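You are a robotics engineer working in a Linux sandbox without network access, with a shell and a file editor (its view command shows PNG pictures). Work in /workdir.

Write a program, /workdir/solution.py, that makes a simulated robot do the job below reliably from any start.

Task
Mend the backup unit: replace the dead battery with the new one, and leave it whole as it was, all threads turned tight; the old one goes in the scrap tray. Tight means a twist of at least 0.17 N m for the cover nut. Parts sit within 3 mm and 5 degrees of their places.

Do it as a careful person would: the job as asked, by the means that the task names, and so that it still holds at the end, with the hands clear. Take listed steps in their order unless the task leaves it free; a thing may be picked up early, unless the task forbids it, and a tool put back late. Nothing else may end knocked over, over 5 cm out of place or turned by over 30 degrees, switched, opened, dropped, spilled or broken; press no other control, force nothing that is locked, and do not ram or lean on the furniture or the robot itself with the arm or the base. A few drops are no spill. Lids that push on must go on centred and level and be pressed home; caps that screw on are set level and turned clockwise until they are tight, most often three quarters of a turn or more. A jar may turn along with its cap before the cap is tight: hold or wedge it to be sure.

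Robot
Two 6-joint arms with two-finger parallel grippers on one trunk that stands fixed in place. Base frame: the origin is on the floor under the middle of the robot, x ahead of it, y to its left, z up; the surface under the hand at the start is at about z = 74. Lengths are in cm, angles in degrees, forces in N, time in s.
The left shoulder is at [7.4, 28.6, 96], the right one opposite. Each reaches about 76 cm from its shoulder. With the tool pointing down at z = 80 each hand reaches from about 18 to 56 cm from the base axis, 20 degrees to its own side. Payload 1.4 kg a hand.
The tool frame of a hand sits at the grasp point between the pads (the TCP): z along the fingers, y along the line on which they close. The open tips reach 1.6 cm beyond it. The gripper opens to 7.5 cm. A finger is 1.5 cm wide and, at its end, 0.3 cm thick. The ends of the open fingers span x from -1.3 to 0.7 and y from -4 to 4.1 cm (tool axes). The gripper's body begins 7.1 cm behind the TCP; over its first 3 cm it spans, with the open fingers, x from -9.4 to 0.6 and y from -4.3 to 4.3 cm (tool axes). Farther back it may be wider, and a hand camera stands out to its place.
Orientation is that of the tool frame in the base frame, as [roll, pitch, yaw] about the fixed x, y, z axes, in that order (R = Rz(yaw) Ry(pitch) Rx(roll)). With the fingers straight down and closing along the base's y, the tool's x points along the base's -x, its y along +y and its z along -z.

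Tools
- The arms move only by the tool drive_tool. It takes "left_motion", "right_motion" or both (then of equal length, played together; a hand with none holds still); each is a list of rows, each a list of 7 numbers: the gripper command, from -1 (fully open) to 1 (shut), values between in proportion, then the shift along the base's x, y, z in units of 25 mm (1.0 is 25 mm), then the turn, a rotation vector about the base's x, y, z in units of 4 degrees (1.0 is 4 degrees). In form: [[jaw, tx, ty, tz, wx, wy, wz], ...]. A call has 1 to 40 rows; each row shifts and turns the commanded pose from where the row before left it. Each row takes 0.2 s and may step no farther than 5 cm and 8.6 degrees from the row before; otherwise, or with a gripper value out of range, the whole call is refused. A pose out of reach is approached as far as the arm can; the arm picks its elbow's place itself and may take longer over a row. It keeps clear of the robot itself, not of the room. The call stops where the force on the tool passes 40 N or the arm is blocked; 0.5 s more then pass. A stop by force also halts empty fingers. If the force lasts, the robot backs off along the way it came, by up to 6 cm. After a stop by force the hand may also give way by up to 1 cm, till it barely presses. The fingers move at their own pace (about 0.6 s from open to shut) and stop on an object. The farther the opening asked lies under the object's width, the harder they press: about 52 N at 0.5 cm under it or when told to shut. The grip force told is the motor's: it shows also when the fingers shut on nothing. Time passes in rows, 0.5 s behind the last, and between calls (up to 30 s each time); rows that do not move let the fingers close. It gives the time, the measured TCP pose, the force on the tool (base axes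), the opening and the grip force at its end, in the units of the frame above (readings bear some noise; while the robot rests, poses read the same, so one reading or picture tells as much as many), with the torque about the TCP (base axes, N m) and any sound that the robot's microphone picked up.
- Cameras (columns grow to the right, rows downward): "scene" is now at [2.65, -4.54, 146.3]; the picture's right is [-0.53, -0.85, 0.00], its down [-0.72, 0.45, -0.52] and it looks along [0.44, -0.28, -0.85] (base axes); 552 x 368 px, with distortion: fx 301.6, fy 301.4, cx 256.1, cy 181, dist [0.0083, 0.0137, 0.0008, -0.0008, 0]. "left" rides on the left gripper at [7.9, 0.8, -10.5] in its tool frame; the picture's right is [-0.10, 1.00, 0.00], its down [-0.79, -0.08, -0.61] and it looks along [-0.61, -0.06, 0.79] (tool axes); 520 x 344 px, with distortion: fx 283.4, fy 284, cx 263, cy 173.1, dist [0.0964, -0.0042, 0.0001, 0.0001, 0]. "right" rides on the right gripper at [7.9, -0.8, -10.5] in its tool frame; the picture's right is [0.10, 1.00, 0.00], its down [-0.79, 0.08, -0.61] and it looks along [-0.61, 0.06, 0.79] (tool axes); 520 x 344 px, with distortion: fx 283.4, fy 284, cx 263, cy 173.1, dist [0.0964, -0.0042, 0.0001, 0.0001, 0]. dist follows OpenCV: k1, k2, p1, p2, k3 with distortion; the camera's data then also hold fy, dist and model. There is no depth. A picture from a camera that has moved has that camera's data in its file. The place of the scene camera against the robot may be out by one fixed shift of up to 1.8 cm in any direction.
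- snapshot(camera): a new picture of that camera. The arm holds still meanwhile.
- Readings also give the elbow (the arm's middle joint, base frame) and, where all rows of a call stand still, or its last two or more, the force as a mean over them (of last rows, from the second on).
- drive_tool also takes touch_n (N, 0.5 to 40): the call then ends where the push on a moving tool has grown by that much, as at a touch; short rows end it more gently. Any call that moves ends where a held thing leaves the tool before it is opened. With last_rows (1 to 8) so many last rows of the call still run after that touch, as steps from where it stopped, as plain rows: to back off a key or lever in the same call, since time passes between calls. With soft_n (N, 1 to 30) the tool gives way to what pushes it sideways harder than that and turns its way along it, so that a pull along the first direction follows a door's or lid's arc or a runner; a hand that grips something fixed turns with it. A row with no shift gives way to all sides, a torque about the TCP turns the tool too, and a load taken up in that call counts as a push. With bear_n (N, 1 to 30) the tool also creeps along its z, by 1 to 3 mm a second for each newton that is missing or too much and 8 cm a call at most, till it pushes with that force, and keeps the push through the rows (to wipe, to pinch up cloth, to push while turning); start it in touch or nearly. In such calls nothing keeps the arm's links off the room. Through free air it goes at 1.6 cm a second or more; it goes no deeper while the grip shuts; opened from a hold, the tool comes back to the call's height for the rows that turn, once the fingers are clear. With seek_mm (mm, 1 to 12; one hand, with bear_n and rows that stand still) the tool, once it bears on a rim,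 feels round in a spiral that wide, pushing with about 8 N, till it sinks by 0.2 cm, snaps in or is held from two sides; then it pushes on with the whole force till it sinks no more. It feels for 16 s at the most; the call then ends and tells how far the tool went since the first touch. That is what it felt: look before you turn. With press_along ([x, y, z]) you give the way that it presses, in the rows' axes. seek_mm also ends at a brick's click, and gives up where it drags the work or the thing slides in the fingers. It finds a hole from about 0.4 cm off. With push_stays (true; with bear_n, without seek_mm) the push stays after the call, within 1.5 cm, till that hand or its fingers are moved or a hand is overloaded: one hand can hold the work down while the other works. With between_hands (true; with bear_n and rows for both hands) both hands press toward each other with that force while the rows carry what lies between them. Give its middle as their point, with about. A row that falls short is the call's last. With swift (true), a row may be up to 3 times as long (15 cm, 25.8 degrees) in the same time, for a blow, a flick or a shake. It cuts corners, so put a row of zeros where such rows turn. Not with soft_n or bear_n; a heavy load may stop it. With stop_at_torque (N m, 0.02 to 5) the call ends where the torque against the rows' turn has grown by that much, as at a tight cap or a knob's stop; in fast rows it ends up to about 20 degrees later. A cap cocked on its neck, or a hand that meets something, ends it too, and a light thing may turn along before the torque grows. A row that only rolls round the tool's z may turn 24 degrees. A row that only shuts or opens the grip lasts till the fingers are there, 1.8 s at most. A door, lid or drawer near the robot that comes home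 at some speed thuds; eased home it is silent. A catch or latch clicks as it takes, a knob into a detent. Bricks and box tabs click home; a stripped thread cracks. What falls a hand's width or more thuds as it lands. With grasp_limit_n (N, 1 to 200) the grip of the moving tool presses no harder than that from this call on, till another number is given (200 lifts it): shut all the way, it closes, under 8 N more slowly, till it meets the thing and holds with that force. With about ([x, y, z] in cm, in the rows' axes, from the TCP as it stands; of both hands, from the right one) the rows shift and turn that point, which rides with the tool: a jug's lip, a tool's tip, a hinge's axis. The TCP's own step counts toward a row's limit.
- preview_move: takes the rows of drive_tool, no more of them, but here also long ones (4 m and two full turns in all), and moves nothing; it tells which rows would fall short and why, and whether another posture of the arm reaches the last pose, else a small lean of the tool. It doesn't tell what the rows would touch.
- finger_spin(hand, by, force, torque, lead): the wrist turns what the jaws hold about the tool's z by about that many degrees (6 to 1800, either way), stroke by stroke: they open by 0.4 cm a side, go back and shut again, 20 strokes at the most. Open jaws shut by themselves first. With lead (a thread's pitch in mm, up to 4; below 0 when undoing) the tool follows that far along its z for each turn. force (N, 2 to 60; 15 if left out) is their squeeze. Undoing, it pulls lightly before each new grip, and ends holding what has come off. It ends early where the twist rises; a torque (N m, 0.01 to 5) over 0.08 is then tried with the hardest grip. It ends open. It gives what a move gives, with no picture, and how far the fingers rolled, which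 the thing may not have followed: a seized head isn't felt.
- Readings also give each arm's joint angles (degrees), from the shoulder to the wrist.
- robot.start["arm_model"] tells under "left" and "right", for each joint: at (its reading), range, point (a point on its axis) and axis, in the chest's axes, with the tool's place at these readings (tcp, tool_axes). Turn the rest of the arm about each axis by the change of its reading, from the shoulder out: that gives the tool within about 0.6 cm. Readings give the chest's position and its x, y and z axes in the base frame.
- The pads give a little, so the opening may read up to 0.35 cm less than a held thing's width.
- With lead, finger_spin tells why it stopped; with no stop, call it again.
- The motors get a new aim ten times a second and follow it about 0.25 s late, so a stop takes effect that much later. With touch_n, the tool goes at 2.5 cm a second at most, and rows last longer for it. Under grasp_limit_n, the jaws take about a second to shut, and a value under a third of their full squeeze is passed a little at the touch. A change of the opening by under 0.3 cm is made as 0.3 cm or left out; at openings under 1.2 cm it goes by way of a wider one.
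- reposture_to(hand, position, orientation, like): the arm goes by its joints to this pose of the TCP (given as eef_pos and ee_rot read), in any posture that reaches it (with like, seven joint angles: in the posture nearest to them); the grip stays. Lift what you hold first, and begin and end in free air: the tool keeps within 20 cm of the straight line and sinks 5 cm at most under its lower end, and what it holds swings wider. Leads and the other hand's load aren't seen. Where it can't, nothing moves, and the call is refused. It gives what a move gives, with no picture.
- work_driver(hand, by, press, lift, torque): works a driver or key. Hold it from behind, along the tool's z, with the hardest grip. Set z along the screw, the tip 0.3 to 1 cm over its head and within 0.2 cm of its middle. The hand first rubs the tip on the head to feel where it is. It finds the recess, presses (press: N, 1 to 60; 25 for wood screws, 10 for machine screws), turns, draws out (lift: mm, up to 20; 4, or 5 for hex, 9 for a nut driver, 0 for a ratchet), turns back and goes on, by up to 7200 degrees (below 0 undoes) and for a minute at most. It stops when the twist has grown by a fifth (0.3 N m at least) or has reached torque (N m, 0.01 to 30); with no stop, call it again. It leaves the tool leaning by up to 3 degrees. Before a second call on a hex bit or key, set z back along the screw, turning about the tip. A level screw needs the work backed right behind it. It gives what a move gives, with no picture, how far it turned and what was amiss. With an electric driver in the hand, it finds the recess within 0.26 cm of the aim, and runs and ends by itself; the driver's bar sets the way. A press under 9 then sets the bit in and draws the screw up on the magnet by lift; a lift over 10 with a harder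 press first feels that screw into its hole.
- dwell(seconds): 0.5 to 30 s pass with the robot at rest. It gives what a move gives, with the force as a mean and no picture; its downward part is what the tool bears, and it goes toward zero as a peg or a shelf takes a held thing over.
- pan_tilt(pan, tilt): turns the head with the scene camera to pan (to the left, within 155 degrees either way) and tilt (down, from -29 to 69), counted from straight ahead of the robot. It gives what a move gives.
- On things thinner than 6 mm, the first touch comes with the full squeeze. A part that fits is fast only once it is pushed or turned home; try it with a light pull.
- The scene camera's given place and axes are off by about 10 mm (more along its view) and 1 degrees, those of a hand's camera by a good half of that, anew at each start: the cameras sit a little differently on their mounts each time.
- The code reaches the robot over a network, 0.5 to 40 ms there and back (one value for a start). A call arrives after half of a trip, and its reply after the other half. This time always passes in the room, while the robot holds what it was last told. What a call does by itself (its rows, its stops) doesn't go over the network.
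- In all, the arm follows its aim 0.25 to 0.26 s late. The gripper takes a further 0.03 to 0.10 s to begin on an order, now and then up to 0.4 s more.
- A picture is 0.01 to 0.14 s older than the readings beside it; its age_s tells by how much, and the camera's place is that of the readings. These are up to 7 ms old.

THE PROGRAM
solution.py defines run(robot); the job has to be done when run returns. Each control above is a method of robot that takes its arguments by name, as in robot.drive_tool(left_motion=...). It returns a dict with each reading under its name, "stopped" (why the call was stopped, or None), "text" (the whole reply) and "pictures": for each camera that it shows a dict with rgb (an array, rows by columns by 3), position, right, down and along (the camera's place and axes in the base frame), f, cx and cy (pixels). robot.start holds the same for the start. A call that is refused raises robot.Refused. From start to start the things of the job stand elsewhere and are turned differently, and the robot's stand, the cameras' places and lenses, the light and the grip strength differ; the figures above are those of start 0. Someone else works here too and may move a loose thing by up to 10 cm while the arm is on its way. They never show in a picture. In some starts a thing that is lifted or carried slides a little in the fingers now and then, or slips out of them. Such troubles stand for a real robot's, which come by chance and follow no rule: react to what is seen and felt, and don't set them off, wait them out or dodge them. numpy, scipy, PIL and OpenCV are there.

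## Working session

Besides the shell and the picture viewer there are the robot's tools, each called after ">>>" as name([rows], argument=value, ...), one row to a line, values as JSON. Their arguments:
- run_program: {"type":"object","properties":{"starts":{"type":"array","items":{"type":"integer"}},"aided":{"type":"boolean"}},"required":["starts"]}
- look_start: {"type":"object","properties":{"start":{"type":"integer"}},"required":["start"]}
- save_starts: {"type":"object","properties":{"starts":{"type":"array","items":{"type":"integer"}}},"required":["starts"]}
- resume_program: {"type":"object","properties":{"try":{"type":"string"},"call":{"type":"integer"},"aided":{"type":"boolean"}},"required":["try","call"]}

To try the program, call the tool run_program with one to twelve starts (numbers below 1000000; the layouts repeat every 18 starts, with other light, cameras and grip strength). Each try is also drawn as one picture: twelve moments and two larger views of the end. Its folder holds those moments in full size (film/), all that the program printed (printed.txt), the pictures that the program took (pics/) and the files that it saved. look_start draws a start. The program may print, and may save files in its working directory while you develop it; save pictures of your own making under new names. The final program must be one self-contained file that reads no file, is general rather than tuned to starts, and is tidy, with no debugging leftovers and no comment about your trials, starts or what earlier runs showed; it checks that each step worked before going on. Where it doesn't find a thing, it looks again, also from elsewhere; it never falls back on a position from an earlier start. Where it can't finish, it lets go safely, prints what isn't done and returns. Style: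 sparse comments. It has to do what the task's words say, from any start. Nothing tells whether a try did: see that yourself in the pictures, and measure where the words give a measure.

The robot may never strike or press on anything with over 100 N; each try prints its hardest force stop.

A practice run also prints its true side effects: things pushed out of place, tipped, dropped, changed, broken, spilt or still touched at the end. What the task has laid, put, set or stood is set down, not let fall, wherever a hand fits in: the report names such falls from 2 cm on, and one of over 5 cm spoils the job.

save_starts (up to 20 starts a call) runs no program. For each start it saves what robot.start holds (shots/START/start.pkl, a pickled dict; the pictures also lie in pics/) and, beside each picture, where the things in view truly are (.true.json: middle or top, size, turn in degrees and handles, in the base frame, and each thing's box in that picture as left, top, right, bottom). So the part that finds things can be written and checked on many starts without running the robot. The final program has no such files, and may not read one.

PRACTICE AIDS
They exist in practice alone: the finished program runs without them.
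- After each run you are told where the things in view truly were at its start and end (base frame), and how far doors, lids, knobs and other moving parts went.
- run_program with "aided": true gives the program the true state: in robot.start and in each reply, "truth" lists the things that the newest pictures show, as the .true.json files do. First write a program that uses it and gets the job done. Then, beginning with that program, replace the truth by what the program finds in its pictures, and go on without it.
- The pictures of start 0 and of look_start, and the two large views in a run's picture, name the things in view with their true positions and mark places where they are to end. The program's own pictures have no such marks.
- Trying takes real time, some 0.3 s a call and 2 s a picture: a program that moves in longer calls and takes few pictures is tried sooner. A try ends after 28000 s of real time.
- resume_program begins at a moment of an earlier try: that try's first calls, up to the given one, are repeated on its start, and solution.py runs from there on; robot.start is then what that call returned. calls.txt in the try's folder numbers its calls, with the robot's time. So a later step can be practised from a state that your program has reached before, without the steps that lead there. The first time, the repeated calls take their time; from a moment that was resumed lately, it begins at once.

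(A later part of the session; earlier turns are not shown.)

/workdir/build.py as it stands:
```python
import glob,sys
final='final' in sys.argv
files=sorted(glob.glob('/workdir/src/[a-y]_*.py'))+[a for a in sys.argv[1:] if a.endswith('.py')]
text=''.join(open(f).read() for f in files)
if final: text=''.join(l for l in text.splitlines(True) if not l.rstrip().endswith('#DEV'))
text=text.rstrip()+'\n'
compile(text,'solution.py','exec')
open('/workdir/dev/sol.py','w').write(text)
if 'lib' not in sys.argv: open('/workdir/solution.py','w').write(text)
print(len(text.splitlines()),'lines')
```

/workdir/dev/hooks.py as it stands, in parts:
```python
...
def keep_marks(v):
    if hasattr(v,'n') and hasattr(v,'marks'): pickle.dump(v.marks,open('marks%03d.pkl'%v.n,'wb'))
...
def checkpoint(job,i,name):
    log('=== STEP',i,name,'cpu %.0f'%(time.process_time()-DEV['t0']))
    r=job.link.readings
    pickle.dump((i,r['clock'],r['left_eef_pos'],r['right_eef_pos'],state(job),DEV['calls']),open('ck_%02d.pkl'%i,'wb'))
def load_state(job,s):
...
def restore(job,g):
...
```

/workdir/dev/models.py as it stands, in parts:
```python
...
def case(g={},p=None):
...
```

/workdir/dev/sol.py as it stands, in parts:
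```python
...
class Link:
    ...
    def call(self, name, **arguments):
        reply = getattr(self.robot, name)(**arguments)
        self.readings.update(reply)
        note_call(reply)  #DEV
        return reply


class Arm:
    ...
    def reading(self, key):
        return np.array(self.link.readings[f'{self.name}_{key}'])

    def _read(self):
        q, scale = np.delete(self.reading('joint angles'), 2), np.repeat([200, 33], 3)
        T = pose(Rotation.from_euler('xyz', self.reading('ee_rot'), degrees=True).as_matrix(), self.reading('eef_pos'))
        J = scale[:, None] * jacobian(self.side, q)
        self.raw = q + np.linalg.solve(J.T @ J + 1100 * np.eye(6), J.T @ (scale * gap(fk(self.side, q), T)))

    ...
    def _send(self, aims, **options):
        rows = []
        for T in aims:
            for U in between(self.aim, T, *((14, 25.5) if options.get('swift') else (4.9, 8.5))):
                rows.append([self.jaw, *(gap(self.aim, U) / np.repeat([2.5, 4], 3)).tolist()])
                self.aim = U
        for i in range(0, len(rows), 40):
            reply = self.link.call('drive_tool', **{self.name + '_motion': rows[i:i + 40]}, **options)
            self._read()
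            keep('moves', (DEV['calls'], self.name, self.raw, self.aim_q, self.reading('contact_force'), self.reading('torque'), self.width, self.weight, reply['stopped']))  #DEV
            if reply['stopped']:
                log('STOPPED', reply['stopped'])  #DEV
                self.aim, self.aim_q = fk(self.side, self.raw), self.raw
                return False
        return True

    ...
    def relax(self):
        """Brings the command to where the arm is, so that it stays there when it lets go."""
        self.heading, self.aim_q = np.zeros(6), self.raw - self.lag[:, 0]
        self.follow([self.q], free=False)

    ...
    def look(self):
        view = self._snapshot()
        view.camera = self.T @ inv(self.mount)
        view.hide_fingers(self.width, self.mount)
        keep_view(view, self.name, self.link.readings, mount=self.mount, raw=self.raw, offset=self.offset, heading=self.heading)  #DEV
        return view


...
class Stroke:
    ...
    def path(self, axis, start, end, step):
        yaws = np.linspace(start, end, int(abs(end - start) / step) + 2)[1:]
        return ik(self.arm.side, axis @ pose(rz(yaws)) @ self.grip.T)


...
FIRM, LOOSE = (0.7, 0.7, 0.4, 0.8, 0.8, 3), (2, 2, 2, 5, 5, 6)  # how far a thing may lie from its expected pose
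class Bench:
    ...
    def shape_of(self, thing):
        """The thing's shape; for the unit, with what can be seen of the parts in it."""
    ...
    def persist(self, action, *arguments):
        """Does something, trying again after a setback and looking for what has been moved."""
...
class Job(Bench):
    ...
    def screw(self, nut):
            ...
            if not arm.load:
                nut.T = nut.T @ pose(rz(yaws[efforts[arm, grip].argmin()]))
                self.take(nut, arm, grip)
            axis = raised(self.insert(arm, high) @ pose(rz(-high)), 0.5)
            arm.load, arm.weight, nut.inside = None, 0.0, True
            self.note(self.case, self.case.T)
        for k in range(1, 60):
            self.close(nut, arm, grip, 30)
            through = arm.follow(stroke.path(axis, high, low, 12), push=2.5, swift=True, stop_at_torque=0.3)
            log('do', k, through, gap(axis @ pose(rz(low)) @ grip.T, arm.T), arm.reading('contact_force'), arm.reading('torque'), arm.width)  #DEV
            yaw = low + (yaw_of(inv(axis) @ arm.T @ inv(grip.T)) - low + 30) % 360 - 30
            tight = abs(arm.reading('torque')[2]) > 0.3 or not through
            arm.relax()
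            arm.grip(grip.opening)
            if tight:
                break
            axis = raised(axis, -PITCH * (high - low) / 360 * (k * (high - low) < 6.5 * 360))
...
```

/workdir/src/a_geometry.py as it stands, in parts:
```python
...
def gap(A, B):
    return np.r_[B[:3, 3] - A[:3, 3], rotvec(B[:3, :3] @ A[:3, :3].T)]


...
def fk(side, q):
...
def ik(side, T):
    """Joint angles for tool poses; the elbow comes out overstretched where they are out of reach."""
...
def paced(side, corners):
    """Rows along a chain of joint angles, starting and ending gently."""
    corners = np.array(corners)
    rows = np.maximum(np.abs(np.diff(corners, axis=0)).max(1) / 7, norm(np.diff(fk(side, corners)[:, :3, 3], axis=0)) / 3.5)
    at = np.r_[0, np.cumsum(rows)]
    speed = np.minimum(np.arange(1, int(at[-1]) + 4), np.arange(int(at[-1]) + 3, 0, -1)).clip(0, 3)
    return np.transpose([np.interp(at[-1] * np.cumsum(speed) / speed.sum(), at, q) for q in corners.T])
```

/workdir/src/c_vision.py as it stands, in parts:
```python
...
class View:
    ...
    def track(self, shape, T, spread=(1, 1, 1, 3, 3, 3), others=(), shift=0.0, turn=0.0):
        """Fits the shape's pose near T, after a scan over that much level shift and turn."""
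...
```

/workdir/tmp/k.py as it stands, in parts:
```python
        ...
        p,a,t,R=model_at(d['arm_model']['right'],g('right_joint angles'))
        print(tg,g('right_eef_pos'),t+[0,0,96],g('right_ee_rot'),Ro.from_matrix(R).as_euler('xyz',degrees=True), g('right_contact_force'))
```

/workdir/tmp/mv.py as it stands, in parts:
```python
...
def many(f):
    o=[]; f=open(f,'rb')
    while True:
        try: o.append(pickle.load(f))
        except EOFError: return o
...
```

View /workdir/runs/024_start8/film.png

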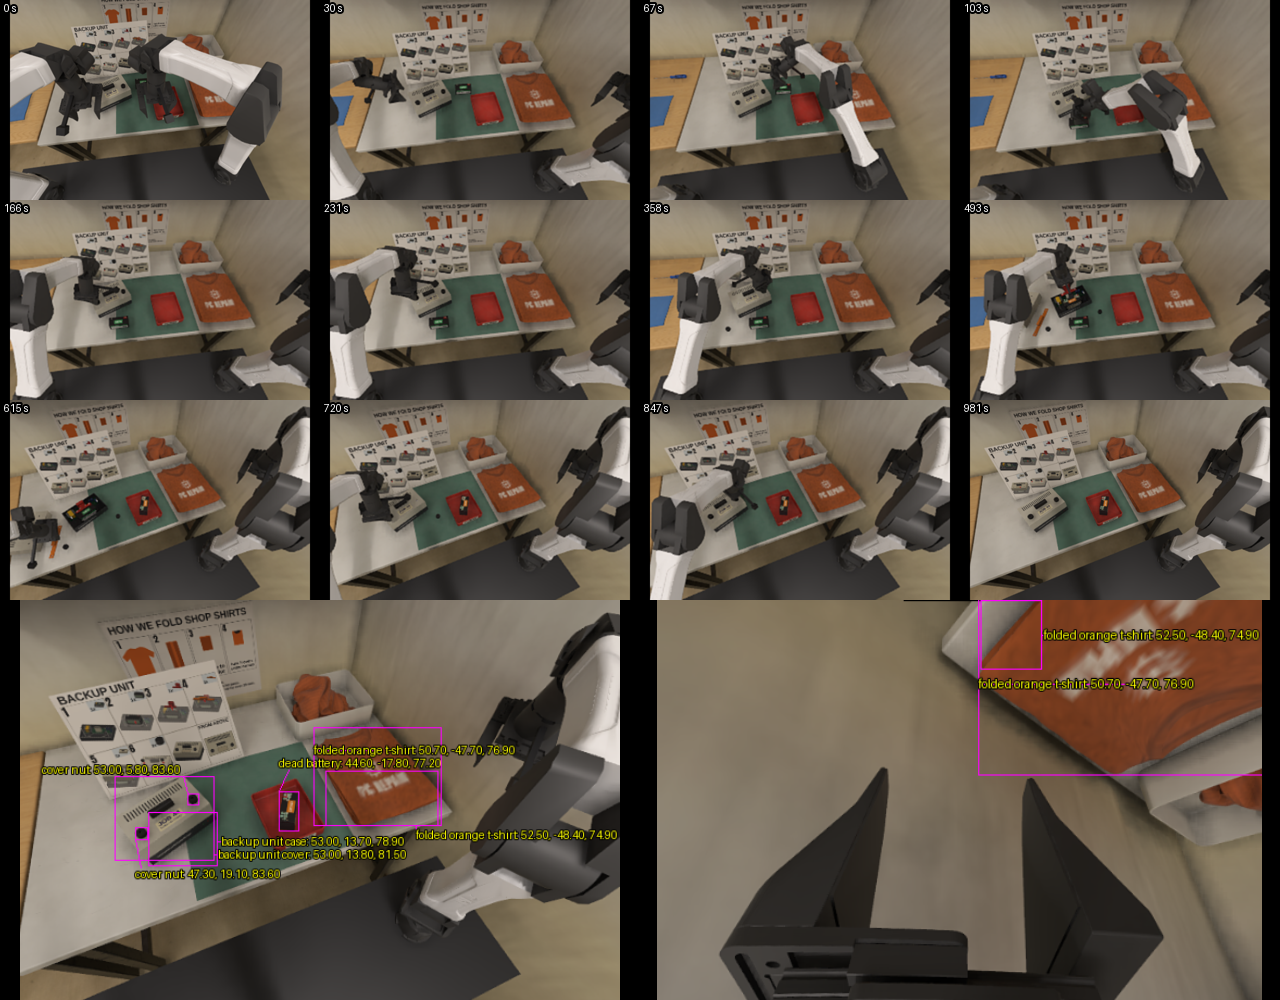

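```bash
cd /workdir && grep -v ' snap ' runs/024_start8/log.txt | grep -v -E ' (travel|back|undo) ' | cut -c1-150 | sed -n '151,290p'
```

```text
368 562 see backup unit 1.20 fit 0.68 508 like 0.75 [-0.03 -0.07  0.12 -0.32  0.04 -0.08] err [1.58 0.39 0.17 0.05]
372 565 above new battery 0 (0, 0) [ 0.01 -0.05  2.56  0.1   0.08 -0.24]
373 566 landed [ 0.04  0.    1.45 -0.38 -0.2   0.12] [-5.1  1.5 -2.5]
375 568 press new battery 3 [ 0.02  0.   -0.08 -0.07  0.14  0.08] [-1.7  0.6  1.7]
376 569 press new battery 6 [-0.01  0.09 -0.09 -0.07  0.05  0.14] [ 7.8 -2.6  1.3]
380 572 see backup unit 1.20 fit 0.68 778 like 0.77 [-0.02 -0.02  0.15 -0.04 -0.   -0.05] err [1.55 0.38 0.2  0.01]
380 572 seat new battery 0.53 [ 0.13 -0.03 -0.14 -0.45 -0.74 -0.7 ]
380 572 === STEP 9 fit the contact bridge cpu 18
380 572 route contact bridge l x0.0 yaw90 lean24 ->(57,15,-66) c3.5
383 577 see contact bridge 1.20 fit 0.80 147 like 0.73 [-0.15 -0.24  0.3  -0.26 -0.66  0.19] err [ 1.76 -0.02  0.24  0.56]
385 579 reach contact bridge [-0.31  0.03 -0.57  0.13  0.42 -0.04]
386 580 TROUBLE the fingers are held off the contact bridge
386 580 route contact bridge l x0.0 yaw90 lean24 ->(57,15,-66) c3.5
389 582 see contact bridge 1.20 fit 0.81 94 like 0.82 [ 0.01  0.11  0.26 -0.07 -0.24 -0.18] err [1.77 0.09 0.21 0.39]
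393 586 reach contact bridge [-0.18 -0.05 -0.06 -0.37 -0.27 -0.3 ]
395 589 lift contact bridge [ 0.17  0.03  0.84 -0.17 -0.37  0.06] [ 3.5 -1.8 -2.8]
396 589 gauge contact bridge fit 0.51 165 in tool [ 0.12  0.01  0.03  0.5  -0.18 -0.44] width 3.51
398 592 gauge contact bridge fit 0.61 165 in tool [ 0.    0.   -0.12  0.82 -1.54  0.32] width 3.51
398 592 see backup unit 1.20 fit 0.69 551 like 0.78 [ 0.01  0.09  0.09 -0.04  0.11  0.13] err [1.57 0.48 0.14 0.14]
400 593 gauge contact bridge fit 0.56 165 in tool [ 0.    0.01 -0.02 -0.52 -0.16 -0.25] width 3.51
400 593 see backup unit 1.20 fit 0.67 446 like 0.74 [ 0.05 -0.04  0.11 -0.02  0.03  0.02] err [1.63 0.44 0.16 0.16]
402 595 above contact bridge 0 (0, 0) [ 0.01  0.01  0.99 -0.11 -0.06  0.23]
403 596 landed [-0.07  0.05  0.07 -0.05  0.03  0.05] [-8.8  3.6  3. ]
405 597 press contact bridge 3 [-0.01  0.03  0.05 -0.13  0.1  -0.05] [-0.2  1.   7. ]
406 598 press contact bridge 6 [-0.09 -0.09  0.03 -0.03  0.15 -0.15] [0.3 0.2 7.8]
407 599 press contact bridge 11 [-0.11  0.06 -0.05 -0.14  0.33 -0.04] [-3.3  0.8 15.8]
411 602 see backup unit 1.20 fit 0.69 622 like 0.78 [ 0.    0.03  0.25 -0.34  0.43 -0.2 ] err [ 1.67  0.5   0.3  -0.04]
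411 602 seat contact bridge 0.77 [-0.01 -0.01  0.04  0.19  0.07  0.04]
411 602 === STEP 10 fit the clamp bar cpu 19
411 602 route clamp bar l x0.0 yaw-0 lean24 ->(52,13,-66) c2.3
414 606 see clamp bar 1.20 fit 0.88 144 like 0.84 [ 0.03 -0.   -0.37  0.15 -0.76  0.  ] err [ 1.71  0.37 -0.37 -0.18]
418 610 reach clamp bar [-0.36  0.1  -0.57  0.27  1.74  0.06]
419 611 TROUBLE the fingers are held off the clamp bar
419 611 route clamp bar l x0.0 yaw-0 lean24 ->(52,13,-66) c2.3
422 613 see clamp bar 1.20 fit 0.93 125 like 0.83 [-0.03  0.02 -0.41 -0.18 -0.64  0.04] err [ 1.68  0.4  -0.41 -0.14]
423 615 reach clamp bar [ 0.02  0.01  0.02  0.24 -0.44  0.11]
425 618 lift clamp bar [-0.08 -0.02 -0.03 -0.16  0.47 -0.14] [-0.8  0.4 -4. ]
426 618 gauge clamp bar fit 0.91 83 in tool [-0.17 -0.01 -0.08  0.31 -0.02 -0.61] width 1.29
428 621 gauge clamp bar fit 0.89 82 in tool [ 0.03  0.01 -0.12  0.    0.38  0.02] width 1.29
428 621 see backup unit 1.20 fit 0.76 446 like 0.80 [-0.29 -0.24  0.08  0.24  0.25 -0.16] err [ 1.41  0.24  0.13 -0.2 ]
430 622 gauge clamp bar fit 0.87 82 in tool [ 0.   -0.01 -0.   -0.28 -0.01  0.14] width 1.29
430 622 see backup unit 1.20 fit 0.74 515 like 0.80 [-0.03 -0.07  0.06  0.08  0.28 -0.06] err [ 1.4   0.16  0.11 -0.26]
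434 625 above clamp bar 0 (0, 0) [-0.05  0.    4.26  0.18  0.21 -0.02]
435 626 landed [-0.06 -0.06  3.2   0.24  0.36 -0.08] [0.6 1.  2.3]
437 629 press clamp bar 3 [ 0.08  0.04 -0.04  0.05  0.06 -0.  ] [ 5.  -0.4  0.2]
438 630 press clamp bar 6 [ 0.03  0.03 -0.1   0.19  0.16 -0.02] [ 4.2 -0.7  3. ]
442 633 see backup unit 1.20 fit 0.64 678 like 0.78 [0.14 0.27 0.21 0.42 0.16 0.11] err [ 1.56  0.39  0.26 -0.15]
442 633 seat clamp bar 0.85 [-0.01 -0.06 -0.18  0.01 -1.27 -0.13]
442 633 === STEP 11 fit the cover cpu 19
442 633 route cover l x0.0 yaw-0 lean32 ->(55,14,-66) c2.5
445 637 see cover 1.20 fit 0.91 332 like 0.75 [-0.07  0.17  0.05  0.29  0.02  0.17] err [1.46 0.56 0.03 0.05]
449 641 reach cover [ 0.16  0.04  0.23 -0.27 -0.16  0.  ]
451 643 lift cover [-0.04 -0.13 -0.21 -0.27  0.7  -0.28] [-5.8 -2.2 -4.6]
452 643 gauge cover fit 0.86 341 in tool [ 0.49 -0.01 -0.52  0.09  0.18  0.07] width 1.55
454 646 gauge cover fit 0.99 346 in tool [-0.48  0.01  0.67  0.06 -0.23 -0.16] width 1.55
456 648 gauge cover fit 0.99 346 in tool [-0.    0.    0.01  0.02 -0.02  0.01] width 1.55
460 651 above cover 0 (0, 0) [-0.02 -0.02  1.74  0.11 -0.65  0.08]
461 652 landed [0.03 0.09 0.65 0.17 0.2  0.13] [-9.3  1.9 -2. ]
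463 654 press cover 3 [-0.09  0.05  0.09  0.03  0.17 -0.  ] [-0.1 -0.2  1.8]
464 655 press cover 6 [-0.1   0.06  0.04  0.1   0.2  -0.09] [0.3 0.4 4.6]
468 658 see backup unit 1.20 fit 0.99 334 like 0.82 [-0.06  0.07  0.09 -0.17 -0.01 -0.13] err [ 1.5   0.47  0.14 -0.29]
468 658 seat cover 0.99 [ 0.   -0.    0.   -0.01  0.    0.01]
468 658 === STEP 12 tighten the left nut cpu 20
468 658 stroke left 15 -55 160
471 664 see left nut 1.20 fit 0.93 76 like 0.92 [-0.03  0.01 -0.09 -0.02  0.04  0.03] err [ 1.43  0.37 -0.09  8.06]
473 666 reach left nut [ 0.05 -0.08  0.02 -0.   -0.43 -0.09]
475 669 lift left nut [ 0.22  0.05 -0.02 -0.1  -0.54  0.09] [-1.   1.  -4.4]
476 669 gauge left nut fit 0.92 43 in tool [-0.05  0.   -0.01  0.22  0.11 -0.06] width 2.26
478 672 gauge left nut fit 0.92 43 in tool [-0.    0.    0.    0.    0.09 -0.  ] width 2.26
478 672 see backup unit 1.20 fit 0.95 261 like 0.84 [-0.4  -0.01 -0.07  0.12  0.52 -0.09] err [ 1.15  0.44 -0.03 -0.38]
480 673 gauge left nut fit 0.91 43 in tool [ 0.01 -0.   -0.01 -0.05  0.02  0.01] width 2.26
480 673 see backup unit 1.20 fit 0.97 272 like 0.83 [ 0.11 -0.02 -0.08  0.16  0.29 -0.05] err [ 1.29  0.41 -0.03 -0.43]
482 675 above left nut 0 (0, 0) [ 0.02 -0.    1.48  0.15  0.35  0.06]
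483 676 landed [ 0.17  0.01  1.21  0.1  -0.35 -0.07] [ 7.2 -2.9  4.4]
484 680 rubbed [ 0.22  0.16  1.21 -0.2  -0.43  0.38] [ 2.6 -2.5  1.2]
489 683 above left nut 1 (0, 0) [ 0.07  0.04  1.45  0.36  0.29 -0.01]
490 685 landed [-0.03 -0.2   0.81 -0.06  0.01  0.21] [ 6.7 -1.4 -0.1]
491 688 rubbed [ 0.05  0.06  0.61  0.06 -0.11  0.24] [ 4.8 -2.8 -0.7]
493 693 do 1 True [ 0.04  0.04 -0.04  0.03 -0.66  0.74] [-2.1  1.1  2.8] [-0.04 -0.14  0.11] 2.26
498 704 do 2 True [-0.05 -0.03 -0.13 -0.29 -0.43  0.52] [-6.7  1.3  0.4] [-0.05 -0.03  0.15] 2.29
503 716 do 3 True [-0.09 -0.01 -0.14 -0.39 -0.16  0.43] [-10.2   1.8   0.6] [-0.03 -0.15  0.1 ] 2.22
508 727 do 4 True [-0.09 -0.03 -0.19 -0.2  -0.04  0.4 ] [-12.2   1.8   1.3] [-0.24 -0.37  0.18] 2.15
513 738 do 5 True [-0.08  0.02 -0.14 -0.27 -0.54  0.55] [-9.5  0.9  0.9] [ 0.   -0.19  0.12] 2.26
518 750 do 6 True [-0.06 -0.01 -0.08 -0.39 -0.55  0.66] [-12.    1.1   1.2] [ 0.03 -0.25  0.04] 2.29
523 761 do 7 True [-0.04  0.07 -0.14 -0.21 -0.24  0.55] [-7.9  1.1  1.2] [-0.08 -0.13  0.08] 2.26
528 772 do 8 True [-0.12 -0.07 -0.09 -0.68 -0.31  0.92] [-5.5  1.2  0.9] [0.05 0.29 0.12] 2.15
533 783 do 9 True [-0.1  -0.04 -0.01 -0.29 -0.55  0.37] [-8.7  1.5  0.2] [-0.06 -0.11  0.13] 2.18
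538 794 do 10 True [-0.06  0.02 -0.11 -0.13 -0.7   0.58] [-11.9   1.4   0.6] [-0.03 -0.26  0.11] 2.29
543 803 STOPPED stopped in row 6 (left hand): the torque grew by the amount asked; the commanded pose is now the measured one
543 803 do 11 False [  0.25  -0.02  -0.08   0.47  -0.86 153.84] [-2.2  1.3 -0.3] [-0.08 -0.17 -0.14] 2.15
547 806 see backup unit 1.20 fit 0.91 507 like 0.79 [ 0.2   0.29 -0.02  0.28 -0.08  0.5 ] err [1.49 0.67 0.03 0.07]
547 806 seat left nut 0.90 [ 0.06 -0.06  0.06  0.01  0.18 -0.05]
547 806 === STEP 13 tighten the right nut cpu 21
547 806 stroke left 38 -25 110
550 811 see right nut 1.20 fit 0.93 78 like 0.84 [0.02 0.01 0.15 0.05 0.03 0.09] err [  1.52   0.11   0.14 -59.92]
554 815 reach right nut [-0.02  0.02  0.01 -0.14  0.52 -0.24]
556 818 lift right nut [-0.35  0.04 -0.06  0.32  0.56 -0.36] [-3.4  2.  -3.5]
557 818 gauge right nut fit 0.71 46 in tool [ 0.04  0.   -0.    0.43 -0.14 -0.33] width 2.18
557 818 TROUBLE the left arm does not reach
557 818 stroke left 38 -30 105
559 822 gauge right nut fit 0.86 47 in tool [-0.01  0.02  0.02  0.29  0.39 -0.22] width 2.18
559 822 see backup unit 1.20 fit 0.94 447 like 0.80 [ 0.12 -0.08  0.19 -0.13 -0.17 -0.3 ] err [ 1.6   0.6   0.24 -0.23]
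561 824 gauge right nut fit 0.91 47 in tool [-0.01 -0.01  0.02 -0.5   0.09  0.4 ] width 2.18
561 824 see backup unit 1.20 fit 0.92 336 like 0.75 [-0.12 -0.29  0.19 -0.17 -0.18 -0.5 ] err [ 1.45  0.33  0.24 -0.73]
565 826 above right nut 0 (0, 0) [ 0.01 -0.03  1.59  0.46 -0.44 -0.19]
566 828 landed [ 0.13  0.05  0.42  0.2  -0.03  0.13] [-3.7  1.3  2.1]
568 832 do 1 True [-0.86  0.35 -1.44  1.48  2.68  0.54] [-10.7   1.8   0.2] [-0.03  0.12  0.06] 2.15
573 841 do 2 True [-0.94  0.21 -1.7   1.68  2.96  0.12] [-12.7   3.    0.1] [-0.05  0.08  0.07] 2.15
578 850 do 3 True [-0.86  0.24 -1.1   1.36  2.49  0.41] [-14.7   2.8  -0.2] [0.02 0.   0.11] 2.11
583 859 do 4 True [-0.89  0.23 -1.59  1.66  2.54  0.11] [-17.5   3.   -0.3] [ 0.08 -0.03 -0.01] 2.15
588 868 do 5 True [-0.84  0.23 -1.34  1.33  2.44  0.66] [-11.2   2.5  -0.7] [-0.06  0.12  0.07] 2.15
593 877 do 6 True [-0.73  0.23 -1.4   1.6   2.3   0.23] [ 0.3 -1.2  1.2] [ 0.15  0.01 -0.02] 2.15
598 885 do 7 True [-0.61  0.15 -0.95  0.9   1.68  0.44] [ 7.5 -0.8  4.1] [-0.05  0.09  0.04] 2.11
603 894 do 8 True [-0.86  0.28 -1.48  1.31  2.43  0.37] [-12.8   2.5   0.2] [0.05 0.09 0.1 ] 2.15
608 903 do 9 True [-0.85  0.31 -1.42  1.17  2.36  0.33] [-12.9   3.2   0.4] [-0.11 -0.05  0.07] 2.15
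613 912 do 10 True [-0.56  0.06 -1.2   1.36  1.75  0.4 ] [-12.6   2.2   1.1] [0.17 0.23 0.12] 2.15
618 922 do 11 True [-0.16 -0.14 -0.36  0.24  0.46  0.18] [-10.9   2.    2. ] [0.06 0.05 0.08] 2.11
623 930 do 12 True [-0.86  0.36 -1.62  1.73  2.52  0.41] [-6.8  1.   0.7] [-0.01  0.13  0.05] 2.15
628 939 do 13 True [-0.97  0.11 -1.29  1.52  2.94  0.35] [ 0.8 -1.2  1.1] [0.09 0.16 0.04] 2.11
633 948 do 14 True [-0.86  0.27 -1.39  1.52  2.38  0.5 ] [-5.7  0.8  0.7] [0.09 0.21 0.02] 2.15
638 956 do 15 True [-0.97  0.13 -1.55  1.6   2.64 -0.17] [-15.3   3.2  -0.2] [-0.09 -0.18  0.12] 2.15
643 965 do 16 True [-0.77  0.11 -1.14  1.32  2.56  0.39] [14.9 -4.5  4.5] [0.32 0.22 0.09] 2.15
648 973 STOPPED stopped in row 5 (left hand): the torque grew by the amount asked; the commanded pose is now the measured one
648 973 do 17 False [ 0.19 -0.04 -0.04 -1.8  -0.09 96.54] [-4.3  2.7 -1. ] [ 0.07 -0.19  0.01] 2.15
652 976 see backup unit 1.20 fit 0.85 332 like 0.83 [-0.16  0.05  0.22 -0.07  0.24  0.72] err [1.41 0.39 0.27 1.  ]
652 976 seat right nut 0.90 [ 0.   -0.01  0.01  0.07 -0.32 -0.05]
652 976 === STEP 14 clear the hands cpu 21
```

```bash
cd /workdir && for s in 4 10 12; do echo == $s; grep -E 'mount|offset|head error' runs/024_start$s/log.txt | cut -c1-150 | awk 'NR==2||NR==4||NR==10||NR>=13'; done; grep -E 'travel' runs/024_start10/log.txt | cut -c1-150 | head -30; grep -v -E ' (snap|travel) ' runs/024_start10/log.txt | sed -n '/STEP 1/,$p' | cut -c1-150 | head -14
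```

```text
== 4
7 5 mount 1.00 [-0.15 -0.59  0.49  0.56 -0.13 -0.09]
13 12 mount 1.00 [ 0.16 -0.   -1.09  0.43  0.26 -0.11]
27 43 offset [ -0.    -0.55   0.4    0.08  -1.21  -0.3   41.32  34.19 -62.51] rms [0.78 0.58 0.32 0.55 0.87 0.18] err [-0.18 -0.21  0.05 -0.51]
34 61 offset [  0.62  -0.1    0.3   -0.15   2.6   -1.29  41.34  34.19 -62.49] rms [1.18 0.76 0.46 0.3  0.16 0.45] err [-0.16 -0.21  0.05 -0.49]
34 61 head error [0.31 0.71 0.  ]
== 10
7 5 mount 1.00 [-0.05  0.27 -0.14 -0.47 -0.68  0.08]
13 12 mount 1.00 [-0.4   0.2   0.31 -0.02  0.01  0.15]
27 44 offset [  -0.02   -0.08    0.35    1.33    0.38   -1.58   53.14   20.54 -148.12] rms [0.33 0.43 0.23 0.22 0.45 0.39] err [-0.66  0.14  0.05 -0.1
== 12
7 5 mount 0.94 [ 0.1   0.45 -0.63 -0.05  0.09  0.23]
13 12 mount 1.00 [ 0.1  -0.01 -0.27  0.32 -0.16  0.39]
33 55 offset [ -0.01  -0.53  -0.09  -5.15  -0.39  -2.85  50.26  23.2  -36.87] rms [0.45 0.69 0.79 0.65 0.46 0.66] err [ 2.26  0.    0.05 -0.87]
52 83 offset [ -1.81   2.84  -3.13   1.57  -0.16  -1.78  49.87  23.08 -36.89] rms [1.07 1.91 1.51 2.57 0.08 0.47] err [ 1.87 -0.12  0.05 -0.89]
52 83 head error [-1.81  0.64  0.  ]
5 4 travel left 0 0 [-55.  -5.  92.  75.  90.   0.] miss [ 0.18 -0.12 -0.35  0.07 -0.09  0.28]
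11 11 travel right 0 0 [-55.  -5.  92.  75.  90.   0.] miss [ 0.43 -0.49  0.37  0.09 -0.06 -0.62]
16 20 travel left 0 0 [10. 48. 49. 73. 89. -5.] miss [-0.18  0.74 -0.89 -0.42 -0.15 -0.42]
18 24 travel left 0 0 [ 17.   4. 136.  -9. 103.  11.] miss [ 0.2  -0.08  0.59  0.47  0.34  0.06]
20 28 travel left 1 2 [-14.  29.  97.  36.  42. -67.] miss [-0.06 -0.56  0.97  0.03  0.37  0.27]
22 34 travel left 2 2 [ 35.  34.  89.  45. 139.  74.] miss [-0.12 -0.15  0.01  0.16 -0.48 -0.17]
24 39 travel left 1 1 [ -2.  47.  56.  72.  71. 104.] miss [-0.02  0.49 -0.71  0.44  0.04 -0.02]
26 44 travel left 0 0 [  8.  16. 103.  32.  87.  -6.] miss [ 0.08  0.04  0.38 -0.61  0.07  0.12]
28 47 travel left 0 0 [-55.  -5.  92.  75.  90.   0.] miss [-0.02 -0.44  0.68 -0.56  0.27  0.01]
29 53 travel right 0 0 [48. 47. 62. 31. 92.  2.] miss [-0.19  0.29 -0.91  0.02  0.06  0.83]
31 56 travel right 0 0 [ 26.  56.  45.  51.  47. -52.] miss [-0.28  0.55 -0.81  0.99  0.1   0.24]
33 59 travel right 0 0 [ 48.  25. 102.   3.  93.   2.] miss [-0.17  0.36  0.58 -0.44 -0.42 -0.41]
35 62 travel right 0 0 [ 31.  37.  82.  21.  58. -32.] miss [ 0.03 -0.88  1.05 -0.64  0.26  0.19]
37 65 travel right 0 0 [ 38.  60.  38.  49.  67. -30.] miss [-0.01  0.13 -0.14 -0.1  -0.13  0.09]
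39 68 travel right 0 0 [ 41.  40.  84.   7.  76. -12.] miss [ 0.25  0.55 -0.43  0.51  0.3  -0.02]
41 70 travel right 0 0 [ 41.  36.  73.  33.  78. -15.] miss [-0.29 -0.24 -0.34  0.39 -0.24 -0.24]
43 72 travel right 0 0 [ 35.  46.  55.  47.  65. -33.] miss [ 0.3   0.09  0.17 -0.53 -0.13  0.12]
45 75 travel right 0 0 [48. 33. 77. 30. 92.  2.] miss [-0.36  0.33 -0.43  0.55 -0.2  -0.18]
47 78 travel right 0 0 [ 23.  18. 106.  46.  91.   8.] miss [ 0.23 -0.46  0.59  0.15 -0.32  0.26]
49 82 travel right 0 0 [-55.  -5.  92.  75.  90.   0.] miss [ 0.67 -0.49 -0.1   1.6  -1.79 -0.31]
50 86 travel left 0 0 [29. 57. 46. 57. 90. -1.] miss [ 0.04 -0.2  -0.44 -0.02 -0.5  -0.15]
53 93 travel left 0 1 [ 23.  66.  43.  42.  61. -41.] miss [ 0.    0.25 -0.83  0.38  0.44  0.04]
58 100 travel left 2 1 [ 23.  66.  43.  42.  61. -41.] miss [-0.15  0.44  0.39 -0.76 -0.47 -0.19]
64 108 travel left 1 1 [ 23.  66.  43.  42.  61. -41.] miss [-0.06  0.72  0.81 -0.86 -0.68  0.06]
69 116 travel left 2 1 [ 23.  66.  43.  42.  61. -41.] miss [ 0.09  1.79 -0.3  -0.46 -0.96 -0.54]
75 124 travel left 1 1 [ 23.  66.  43.  42.  61. -41.] miss [ 0.03  1.43 -0.95  0.09 -0.47 -0.15]
80 131 travel left 2 1 [ 23.  66.  43.  42.  61. -41.] miss [-0.07  1.6  -1.44  0.04 -0.46 -0.16]
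51 86 === STEP 1 bring the new battery within reach cpu 12
51 86 route new battery l x-1.5 yaw-0 lean40 ->(50,50,105) c11.4 ; l x0.0 yaw180 lean10 ->(52,22,-148) c11.4
54 93 see new battery 1.20 fit 0.84 196 like 0.86 [ 0.14  0.23  0.1  -0.76 -0.25  0.1 ] err [-0.35  0.03  0.09  0.06]
55 94 reach new battery [-0.1   0.07 -1.79 -0.71  0.31 -0.13]
56 95 TROUBLE the fingers are held off the new battery
56 95 route new battery l x-1.5 yaw-0 lean40 ->(50,50,105) c11.4 ; l x0.0 yaw180 lean10 ->(52,22,-148) c11.4
59 100 see new battery 1.20 fit 0.81 203 like 0.86 [-0.17 -0.24  0.11 -0.63 -0.18 -0.26] err [-0.51 -0.22  0.1  -0.21]
61 102 reach new battery [-0.23 -0.2  -1.7  -0.84  0.69 -1.23]
62 103 TROUBLE the fingers are held off the new battery
62 103 route new battery l x-1.5 yaw-0 lean40 ->(50,50,105) c11.4 ; l x0.0 yaw180 lean10 ->(52,22,-148) c11.4
65 108 see new battery 1.20 fit 0.78 202 like 0.84 [-0.05 -0.01  0.11 -0.62 -0.09  0.02] err [-0.56 -0.23  0.1  -0.19]
66 110 reach new battery [-0.47 -0.31 -1.59 -0.77  0.27 -2.01]
67 110 TROUBLE the fingers are held off the new battery
67 110 route new battery l x-1.5 yaw-0 lean40 ->(50,50,105) c11.4 ; l x0.0 yaw180 lean10 ->(52,22,-148) c11.4
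```

```bash
cd /workdir && cat > tmp/mm.py <<'E'
from mv import *
r,s,a,b=map(int,sys.argv[1:5])
for c,h,raw,aim,F,Tq,w,wt,stp in many(f'/workdir/runs/{r:03d}_start{s}/moves.pkl'):
    if a<=c<=b: print(c,h[0],raw.round(1),'aim-raw',aim-raw,'F',F,'M',Tq,w,(stp or '')[:30])
E
cd tmp; python mm.py 24 10 49 62; echo; python mm.py 24 8 562 580;  python mm.py 24 8 133 146; grep -E ' (undo|back) ' ../runs/024_start8/log.txt | sed -n '1,4p;19,32p' | cut -c1-140
```

```text
49 r [-54.3  -5.5  91.9  76.6  88.2  -0.3] aim-raw [-1.17 -0.62 -0.43 -1.36  1.44 -0.19] F [ 2.7  3.2 -2.7] M [-0.29  0.09  0.16] 7.45 
50 l [29.2 56.4 45.4 55.9 88.8  0.6] aim-raw [ 0.17  0.87 -0.24 -0.25 -0.27 -0.36] F [-8.   4.3 -0.1] M [-0.01  0.01 -0.02] 7.51 
52 l [29.2 56.5 45.4 55.9 88.8  0.6] aim-raw [ 0.17  0.78 -0.21 -0.24 -0.22 -0.37] F [-6.   4.7 -0.4] M [ 0.01 -0.03  0.02] 6.5 
53 l [ 23.2  66.4  41.7  41.3  61.1 -39.7] aim-raw [-0.4   0.61  0.54 -0.64 -0.73 -0.42] F [-11.8   3.8  -0.6] M [ 0.03 -0.06  0.07] 6.5 
55 l [ 22.9  66.9  46.1  36.1  60.8 -39.8] aim-raw [-0.65  1.63  3.32 -3.94 -1.56 -0.35] F [ 5.6 -4.   9.1] M [1.09 0.43 0.2 ] 6.5 
56 l [ 22.5  66.1  43.9  39.3  59.5 -39.9] aim-raw [-0.44 -1.02  1.19 -0.89 -0.86 -0.28] F [-9.9  2.7 -1.2] M [ 0.04 -0.04  0.1 ] 6.5 
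57 l [ 22.5  66.1  43.8  39.3  59.5 -39.9] aim-raw [-0.43 -1.01  1.28 -0.91 -0.88 -0.25] F [-4.2  0.8 -1.3] M [ 0.08 -0.04  0.05] 6.5 
58 l [ 22.7  66.7  42.6  40.4  60.1 -40.1] aim-raw [ 0.29  0.85  0.69 -0.13  0.62 -0.09] F [ 0.8 -0.4  3.7] M [0.01 0.09 0.04] 6.5 
60 l [ 22.9  65.8  47.2  36.2  59.5 -39.8] aim-raw [ 0.38 -1.24  0.83 -0.32 -0.5   0.4 ] F [ 7.7 -1.6 -0.1] M [ 0.24  0.11 -0.07] 6.5 
61 l [ 23.1  66.   48.   34.5  61.6 -39. ] aim-raw [ 0.19  2.81  1.64 -2.4  -0.86 -0.39] F [ 4.  -1.1  9.3] M [1.11 0.51 0.01] 6.5 
62 l [ 22.7  65.5  44.3  39.8  59.8 -40.1] aim-raw [-0.26 -1.03  0.33 -0.45 -0.68 -0.05] F [-5.   1.2 -4.4] M [-0.04 -0.11 -0.02] 6.5 

562 l [ 33.1  59.3  45.7  65.1 124.8  68. ] aim-raw [ 0.18 -1.26 -0.35 -0.4  -0.18 -1.23] F [ 1.5  0.  -1. ] M [-0.03 -0.05 -0.02] 2.18 
563 l [ 33.3  58.9  45.8  64.9 125.2  68. ] aim-raw [ 0.03 -1.05 -0.47 -0.55  0.24 -1.2 ] F [ 3.9 -2.6 -0.3] M [-0.05  0.09  0.  ] 2.18 
564 l [ 33.2  58.5  46.4  64.4 125.2  68.3] aim-raw [ 0.07 -0.67 -0.43 -0.4   0.6  -0.62] F [ 8.1 -5.6 -0.1] M [ 0.01  0.07 -0.05] 2.18 
565 l [ 33.3  58.6  46.5  64.3 125.5  67.9] aim-raw [ 0.   -0.77  0.17 -0.79  0.28 -1.06] F [ 2.5 -1.8 -0.7] M [-0.05  0.04  0.04] 2.18 
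566 l [ 33.   59.5  47.3  62.9 125.1  68.1] aim-raw [-0.06  0.79  0.49 -0.73 -0.39 -0.61] F [-3.7  1.3  2.1] M [-0.09 -0.07 -0.02] 2.18 
567 l [ 33.   59.4  47.3  62.9 125.1  68.1] aim-raw [-0.08  0.82  0.47 -0.74 -0.4  -0.63] F [-1.6  0.1  2.5] M [-0.02 -0.03  0.  ] 2.18 
568 l [ 19.   65.   39.   72.3  52.1 -72.6] aim-raw [-0.23  0.6  -2.09 -0.46 -0.81 -1.86] F [-10.7   1.8   0.2] M [-0.03  0.12  0.06] 2.15 
569 l [ 19.1  64.2  37.8  71.3  51.9 -72.4] aim-raw [-0.04  0.96  0.83  0.69  0.32 -1.05] F [10.8 -3.2  5.1] M [0.12 0.1  0.01] 2.15 
570 l [ 19.2  63.9  39.6  70.7  52.  -72.4] aim-raw [-0.15  1.21 -1.    1.3   0.21 -1.05] F [ 0.8 -0.5  0.7] M [-0.06 -0.02  0.02] 4.55 
571 l [ 32.9  59.9  46.7  62.7 124.9  67.8] aim-raw [ 0.19  0.64  0.28 -0.2   0.33 -0.5 ] F [-12.2   9.5  -0.6] M [-0.02 -0.04 -0.11] 4.55 
572 l [ 33.   59.9  46.8  62.9 125.   67.7] aim-raw [ 0.11  0.6   0.26 -0.48  0.23 -0.4 ] F [-5.6  4.9 -0.5] M [-0.11 -0.01 -0.06] 2.15 
573 l [ 19.2  65.9  37.9  73.1  52.2 -72.9] aim-raw [-0.42 -0.92 -0.22 -1.42 -0.89 -1.52] F [-12.7   3.    0.1] M [-0.05  0.08  0.07] 2.15 
574 l [ 19.4  64.1  38.6  70.4  52.  -72.4] aim-raw [-0.17  1.46 -0.5   2.22  0.2  -1.28] F [-1.8  0.4  2.5] M [-0.03  0.08 -0.03] 2.15 
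575 l [ 19.3  64.   39.7  70.3  52.  -72.4] aim-raw [-0.09  1.58 -1.59  2.31  0.19 -1.26] F [ 0.4 -0.5  0.8] M [-0.02 -0.04  0.01] 4.44 
576 l [ 32.9  58.9  47.8  62.6 124.9  67.8] aim-raw [ 0.22  1.01 -0.05 -0.33  0.29 -0.44] F [-11.5   9.5  -1. ] M [-0.09 -0.08 -0.11] 4.44 
577 l [ 32.9  59.1  47.4  62.7 124.8  67.9] aim-raw [ 0.17  0.77  0.36 -0.39  0.37 -0.52] F [-5.9  4.8  0. ] M [-0.15 -0.08 -0.01] 2.11 
578 l [ 19.1  64.9  38.7  72.6  52.1 -72.6] aim-raw [-0.32  0.37 -0.98 -1.13 -0.8  -1.76] F [-14.7   2.8  -0.2] M [0.02 0.   0.11] 2.11 
579 l [ 19.2  64.   37.9  71.2  51.9 -72.5] aim-raw [-0.08  0.76  1.02  0.88  0.22 -0.86] F [ 3.8 -0.9  3.1] M [ 0.09  0.05 -0.01] 2.11 
580 l [ 19.2  64.1  37.7  71.4  51.9 -72.5] aim-raw [-0.09  0.65  1.21  0.66  0.19 -0.87] F [ 3.9 -1.7  1.5] M [-0.05 -0.04  0.02] 4.51 
134 l [  6.9  23.8 119.4  31.7 100.8  52.2] aim-raw [-0.07 -1.19 -0.3   0.56  0.12  0.16] F [-0.4 -0.3 -1.4] M [ 0.02 -0.06  0.01] 4.48 
135 l [ 21.8  64.5  26.6  78.9  62.5 -59.4] aim-raw [ 0.18 -1.58  5.42 -3.27 -0.54 -0.32] F [ 4.5 -1.4  2.8] M [0.11 0.12 0.1 ] 4.48 
136 l [ 21.9  61.8  34.8  72.8  62.  -59.9] aim-raw [-0.03 -0.67 -1.66  1.   -0.03  0.25] F [-10.3   2.9  -1.4] M [ 0.04 -0.03  0.06] 4.48 
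138 l [ 21.9  62.3  41.3  66.1  61.8 -59.8] aim-raw [-0.06  1.02 -1.73  1.19 -0.03  0.65] F [0.6 0.3 2.5] M [ 0.04  0.02 -0.03] 4.48 
139 l [ 21.8  63.3  39.7  67.1  61.9 -59.8] aim-raw [-0.01  0.02 -0.46  0.21  0.65  0.85] F [-0.7  0.8  0.5] M [-0.01  0.01  0.01] 4.48 
140 l [ 21.8  63.1  40.1  66.9  61.9 -59.8] aim-raw [ 0.04  0.25 -2.27  2.28  0.66  0.87] F [ 7.5 -2.   0.9] M [ 0.02  0.04 -0.01] 4.48 
141 l [ 21.8  63.   40.   67.1  62.  -59.6] aim-raw [ 0.01  0.29 -2.24  2.05  0.53  0.69] F [ 6.8 -2.3  2. ] M [-0.06  0.22 -0.02] 2.15 
142 l [ 30.4  60.4  45.3  63.1 115.5  61.4] aim-raw [ 0.1   3.   -6.23  5.42  0.52  1.48] F [-9.1  7.8 -3.1] M [ 0.06  0.25 -0.12] 2.15 
143 l [ 30.4  59.3  47.5  61.4 115.5  61.1] aim-raw [ 0.06  1.18 -3.48  3.31  0.27  0.82] F [-1.   0.7  2.2] M [0.23 0.24 0.12] 2.15 
144 l [ 30.5  59.2  48.   60.4 115.6  61.2] aim-raw [-0.11  1.34 -3.93  4.31  0.23  0.76] F [ 5.5 -3.2  1.8] M [ 0.05  0.12 -0.06] 4.55 
145 l [ 22.1  63.6  39.5  67.8  61.7 -59.4] aim-raw [-0.39 -0.03 -0.88  1.07  0.11 -0.08] F [10.8 -4.   1.3] M [0.16 0.13 0.09] 4.55 
146 l [ 22.   63.4  39.6  66.9  61.5 -59.8] aim-raw [-0.28  0.19 -0.96  1.96  0.31  0.36] F [ 8.4 -4.4  3.6] M [ 0.18  0.   -0.02] 2.22 
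70 125 undo 1 [ 0.    0.08  0.27  0.33 -0.09 -0.49] [-3.   1.2  0.5] [-0.01 -0.18 -0.13] 2.26
73 129 back [ 0.14  0.15 -0.17  0.18 -0.1   0.46]
75 135 undo 2 [-0.07  0.04 -0.06  0.23 -0.01 -0.69] [-0.7  1.  -4.2] [-0.04  0.11 -0.13] 2.29
78 140 back [-0.04 -0.02  0.05  0.1   0.1   0.05]
116 217 undo 10 [-0.1   0.07  0.12  0.29 -0.21 -0.57] [-9.3  4.2 -2.4] [-0.01  0.05 -0.15] 2.26
120 223 back [ 0.05 -0.17 -0.04 -0.23 -0.16 -0.28]
122 229 undo 11 [ 0.22 -0.25  0.67 -0.26 -0.97 -0.71] [-6.5  2.  -1.7] [ 0.02 -0.07 -0.08] 2.26
142 254 undo 1 [-0.16  0.11 -0.24 -0.   -0.52 -0.64] [-9.1  7.8 -3.1] [ 0.06  0.25 -0.12] 2.15
145 258 back [-0.46 -0.19 -0.57  0.35  1.38 -0.07]
147 262 undo 2 [ 0.33  0.4  -0.32 -0.06 -1.8   0.4 ] [-12.8  10.8  -4. ] [-0.13 -0.14 -0.11] 2.18
150 266 back [ 0.21 -0.13  0.09 -0.11 -0.48 -0.04]
152 270 undo 3 [ 0.15  0.4   0.25 -0.19 -1.55  0.03] [-9.2  6.6 -3. ] [-0.11  0.03 -0.1 ] 2.15
155 274 back [-0.24  0.21 -0.11  0.41  0.89  0.17]
157 278 undo 4 [-0.1   0.21 -0.33 -0.02 -1.11 -0.75] [-14.9  10.7  -3.6] [ 0.05 -0.21 -0.15] 2.15
160 282 back [-0.13  0.17 -0.49  0.24  0.64  0.08]
162 286 undo 5 [-0.04  0.14 -0.31 -0.49 -1.21 -0.59] [ 2.1 -0.1 -3.4] [ 0.04  0.21 -0.14] 2.29
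165 291 back [ 0.05 -0.17  0.   -0.13 -0.41 -0.35]
167 295 undo 6 [ 0.21  0.36 -0.04 -0.14 -1.59 -0.07] [-11.9  10.5  -2.7] [-0.04  0.07 -0.15] 2.15
```

```bash
cd /workdir && cat > tmp/x3.py <<'E'
def run(robot):
    job = Job(robot); restore(job, globals())
    nut = job.nuts[1]; arm = job.arms[0]
    class Stop(Exception): pass
    old = arm.follow; n=[0]
    def follow(path, **k):
        r = old(path, **k)
        if k.get('stop_at_torque'):
            n[0]+=1
            T=fk(1, path[-1])
            def rep(t): log('X',t,gap(T,arm.T),arm.raw,arm.reading('joint angles'),arm.reading('contact_force'), 'aim', gap(T, fk(1,ik(1,arm.aim)+arm.offset)))
            rep('end')
            for i in range(2):
                job.link.call('dwell',seconds=0.5); arm._read(); rep('dwell')
            v=arm.look()
            m=v.track(job.shape_of(job.case),job.case.T,LOOSE,shift=2,turn=5); log('X unit',m.fit,gap(job.case.T@nut.seat,m.T@nut.seat)); keep_marks(v)
            arm.relax(); rep('relax')
            v=arm.look()
            m=v.track(job.shape_of(job.case),job.case.T,LOOSE,shift=2,turn=5); log('X unit',m.fit,gap(job.case.T@nut.seat,m.T@nut.seat)); keep_marks(v)
            if n[0]==2: raise Stop
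        return r
    arm.follow=follow
    try: job.persist(job.screw,nut)
    except Stop: pass
    r=robot.reposture_to(hand='right',position=list(job.link.readings['right_eef_pos']),orientation=list(job.link.readings['right_ee_rot'])); print(r['text'])
E
python build.py tmp/x3.py
```

```text
1729 lines
```

>>> resume_program(try="024_start8", call=547, aided=true)

```text
start 8: the program ran to its end; ended at 846 s after 34 calls; force stops 0; side effects: ups nut1 is still touched; picture: runs/025_start8/film.png
truly, at the start (base frame, cm): backup unit case middle [53.0, 13.8, 78.9], turned -66.0 degrees; new battery middle [59.2, -5.5, 76.8], turned -91.0 degrees; backup unit cover middle [53.0, 13.8, 81.5], turned -66.0 degrees; cover nut middle [47.3, 19.1, 83.6], turned -66.0 degrees; cover nut middle [53.1, 5.9, 83.6], turned -66.0 degrees; scrap tray top [44.8, -17.2, 74.4], turned -86.0 degrees; scrap tray middle [44.8, -17.2, 75.7], turned -86.0 degrees
truly, at the end (base frame, cm): backup unit case middle [53.1, 13.7, 78.9], turned -66.0 degrees; backup unit cover middle [53.0, 13.8, 81.5], turned -67.0 degrees; cover nut middle [47.3, 19.1, 83.6], turned 55.0 degrees; cover nut middle [53.1, 5.8, 84.0], turned -156.0 degrees; dead battery middle [44.6, -17.8, 77.2], turned -27.0 degrees; backup unit leaflet middle [79.8, 9.9, 87.3], turned -86.0 degrees; scrap tray middle [44.8, -17.2, 75.7], turned -86.0 degrees; folded orange t-shirt middle [50.7, -47.7, 76.9], turned -89.0 degrees; folded orange t-shirt middle [52.5, -48.4, 74.9], turned -91.0 degrees
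clock: 845.6
left_eef_pos: [53.21, 6.47, 84.88]
left_ee_rot: [-174.6, 37.1, 92.8]
left_contact_force: [1.4, -0.3, 1.0]
left_torque: [-0.02, -0.02, -0.01]
left_width: 2.15
left_grip_force: 26.0
left_joint angles: [19.3, 60.1, 0.0, 46.3, 63.7, 53.8, -66.4]
left_elbow: [29.5, 21.81, 109.19]
right_eef_pos: [21.74, -52.72, 106.45]
right_ee_rot: [-179.7, 22.9, 121.9]
right_contact_force: [-0.5, 0.9, 0.2]
right_torque: [0.0, -0.02, 0.0]
right_width: 6.47
right_grip_force: 0.0
right_joint angles: [-54.8, -7.7, 0.0, 92.7, 72.2, 91.5, 3.0]
right_elbow: [5.1, -28.7, 122.18]
chest position: [-0.01, 0.0, 96.0]
chest axes: [[1.0, 0.0, 0.0], [0.0, 1.0, 0.0], [0.0, 0.0, 1.0]]
head pan, tilt: [-21.3, 55.0]
```

```bash
cd /workdir && grep -E ' (X|do|stroke|landed) ' runs/025_start8/log.txt | cut -c1-220; grep snap runs/025_start8/log.txt | tail -4; python tmp/mv.py 2 1.5 25:8:4 25:8:5 25:8:6 25:8:7
```

```text
547 806 stroke left 38 -25 110
555 817 stroke left 38 -25 105
563 826 landed [ 0.   -0.15  0.42 -0.07 -0.29 -0.13] [-4.9  6.2 -0.1]
565 830 X end [-0.05  0.07 -0.27  0.03  0.39  1.07] [ 19.31  59.11  48.38  62.17  53.01 -65.44] [ 19.3  59.1   0.   48.4  62.2  53.  -65.4] [-9.9  3.2  3.5] aim [-0.47  0.49 -1.91  1.09  1.48 -0.62]
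566 831 X dwell [ 0.1   0.07 -0.08 -0.12  0.02  1.08] [ 19.25  59.02  48.19  62.09  52.98 -65.49] [ 19.3  59.    0.   48.2  62.1  53.  -65.5] [3.5 0.3 5.3] aim [-0.47  0.49 -1.91  1.09  1.48 -0.62]
567 832 X dwell [ 0.1   0.07 -0.08 -0.12  0.02  1.08] [ 19.25  59.02  48.19  62.09  52.98 -65.49] [ 19.3  59.    0.   48.2  62.1  53.  -65.5] [ 2.6 -1.   4.1] aim [-0.47  0.49 -1.91  1.09  1.48 -0.62]
568 832 X unit 0.74 [ 0.01 -0.05  0.13 -0.17  0.11 -0.06]
569 833 X relax [ 0.12  0.05 -0.02 -0.41 -0.09  1.38] [ 19.21  58.59  48.97  61.3   52.82 -65.11] [ 19.2  58.6   0.   49.   61.3  52.8 -65.1] [0.  0.1 0.4] aim [ 0.25  0.   -0.06 -0.45 -1.02  0.37]
570 833 X unit 0.76 [ 0.04 -0.08  0.18 -0.28  0.09  0.01]
570 833 do 1 True [ 0.13  0.05 -0.04 -0.4  -0.09  1.38] [0.  0.1 0.4] [0.03 0.01 0.  ] 2.15
575 842 X end [ 0.    0.34 -0.49  1.1   0.41  0.34] [ 19.29  60.21  46.5   64.    53.8  -66.63] [ 19.3  60.2   0.   46.5  64.   53.8 -66.6] [-9.   1.7  1.9] aim [-0.41  0.52 -1.75  1.16  1.77 -0.45]
576 843 X dwell [ 0.17  0.28 -0.27  0.96 -0.01  0.39] [ 19.29  60.16  46.18  63.92  53.82 -66.57] [ 19.3  60.2   0.   46.2  63.9  53.8 -66.6] [ 1.  -0.9  1.8] aim [-0.41  0.52 -1.75  1.16  1.77 -0.45]
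577 844 X dwell [ 0.17  0.28 -0.27  0.96 -0.01  0.39] [ 19.29  60.16  46.18  63.92  53.82 -66.57] [ 19.3  60.2   0.   46.2  63.9  53.8 -66.6] [ 1.4 -0.9  3.5] aim [-0.41  0.52 -1.75  1.16  1.77 -0.45]
578 844 X unit 0.74 [ 0.08  0.03  0.14 -0.24  0.16  0.14]
579 845 X relax [ 0.17  0.22 -0.25  0.89 -0.    0.48] [ 19.34  60.1   46.26  63.77  53.79 -66.39] [ 19.3  60.1   0.   46.3  63.8  53.8 -66.4] [-5.1  1.3 -0.6] aim [ 0.38  0.26 -0.13  0.67 -0.8  -0.09]
580 845 X unit 0.73 [ 0.07 -0.03  0.16 -0.26  0.17  0.14]
568 832 snap 4 left
570 833 snap 5 left
578 844 snap 6 left
580 845 snap 7 left
```

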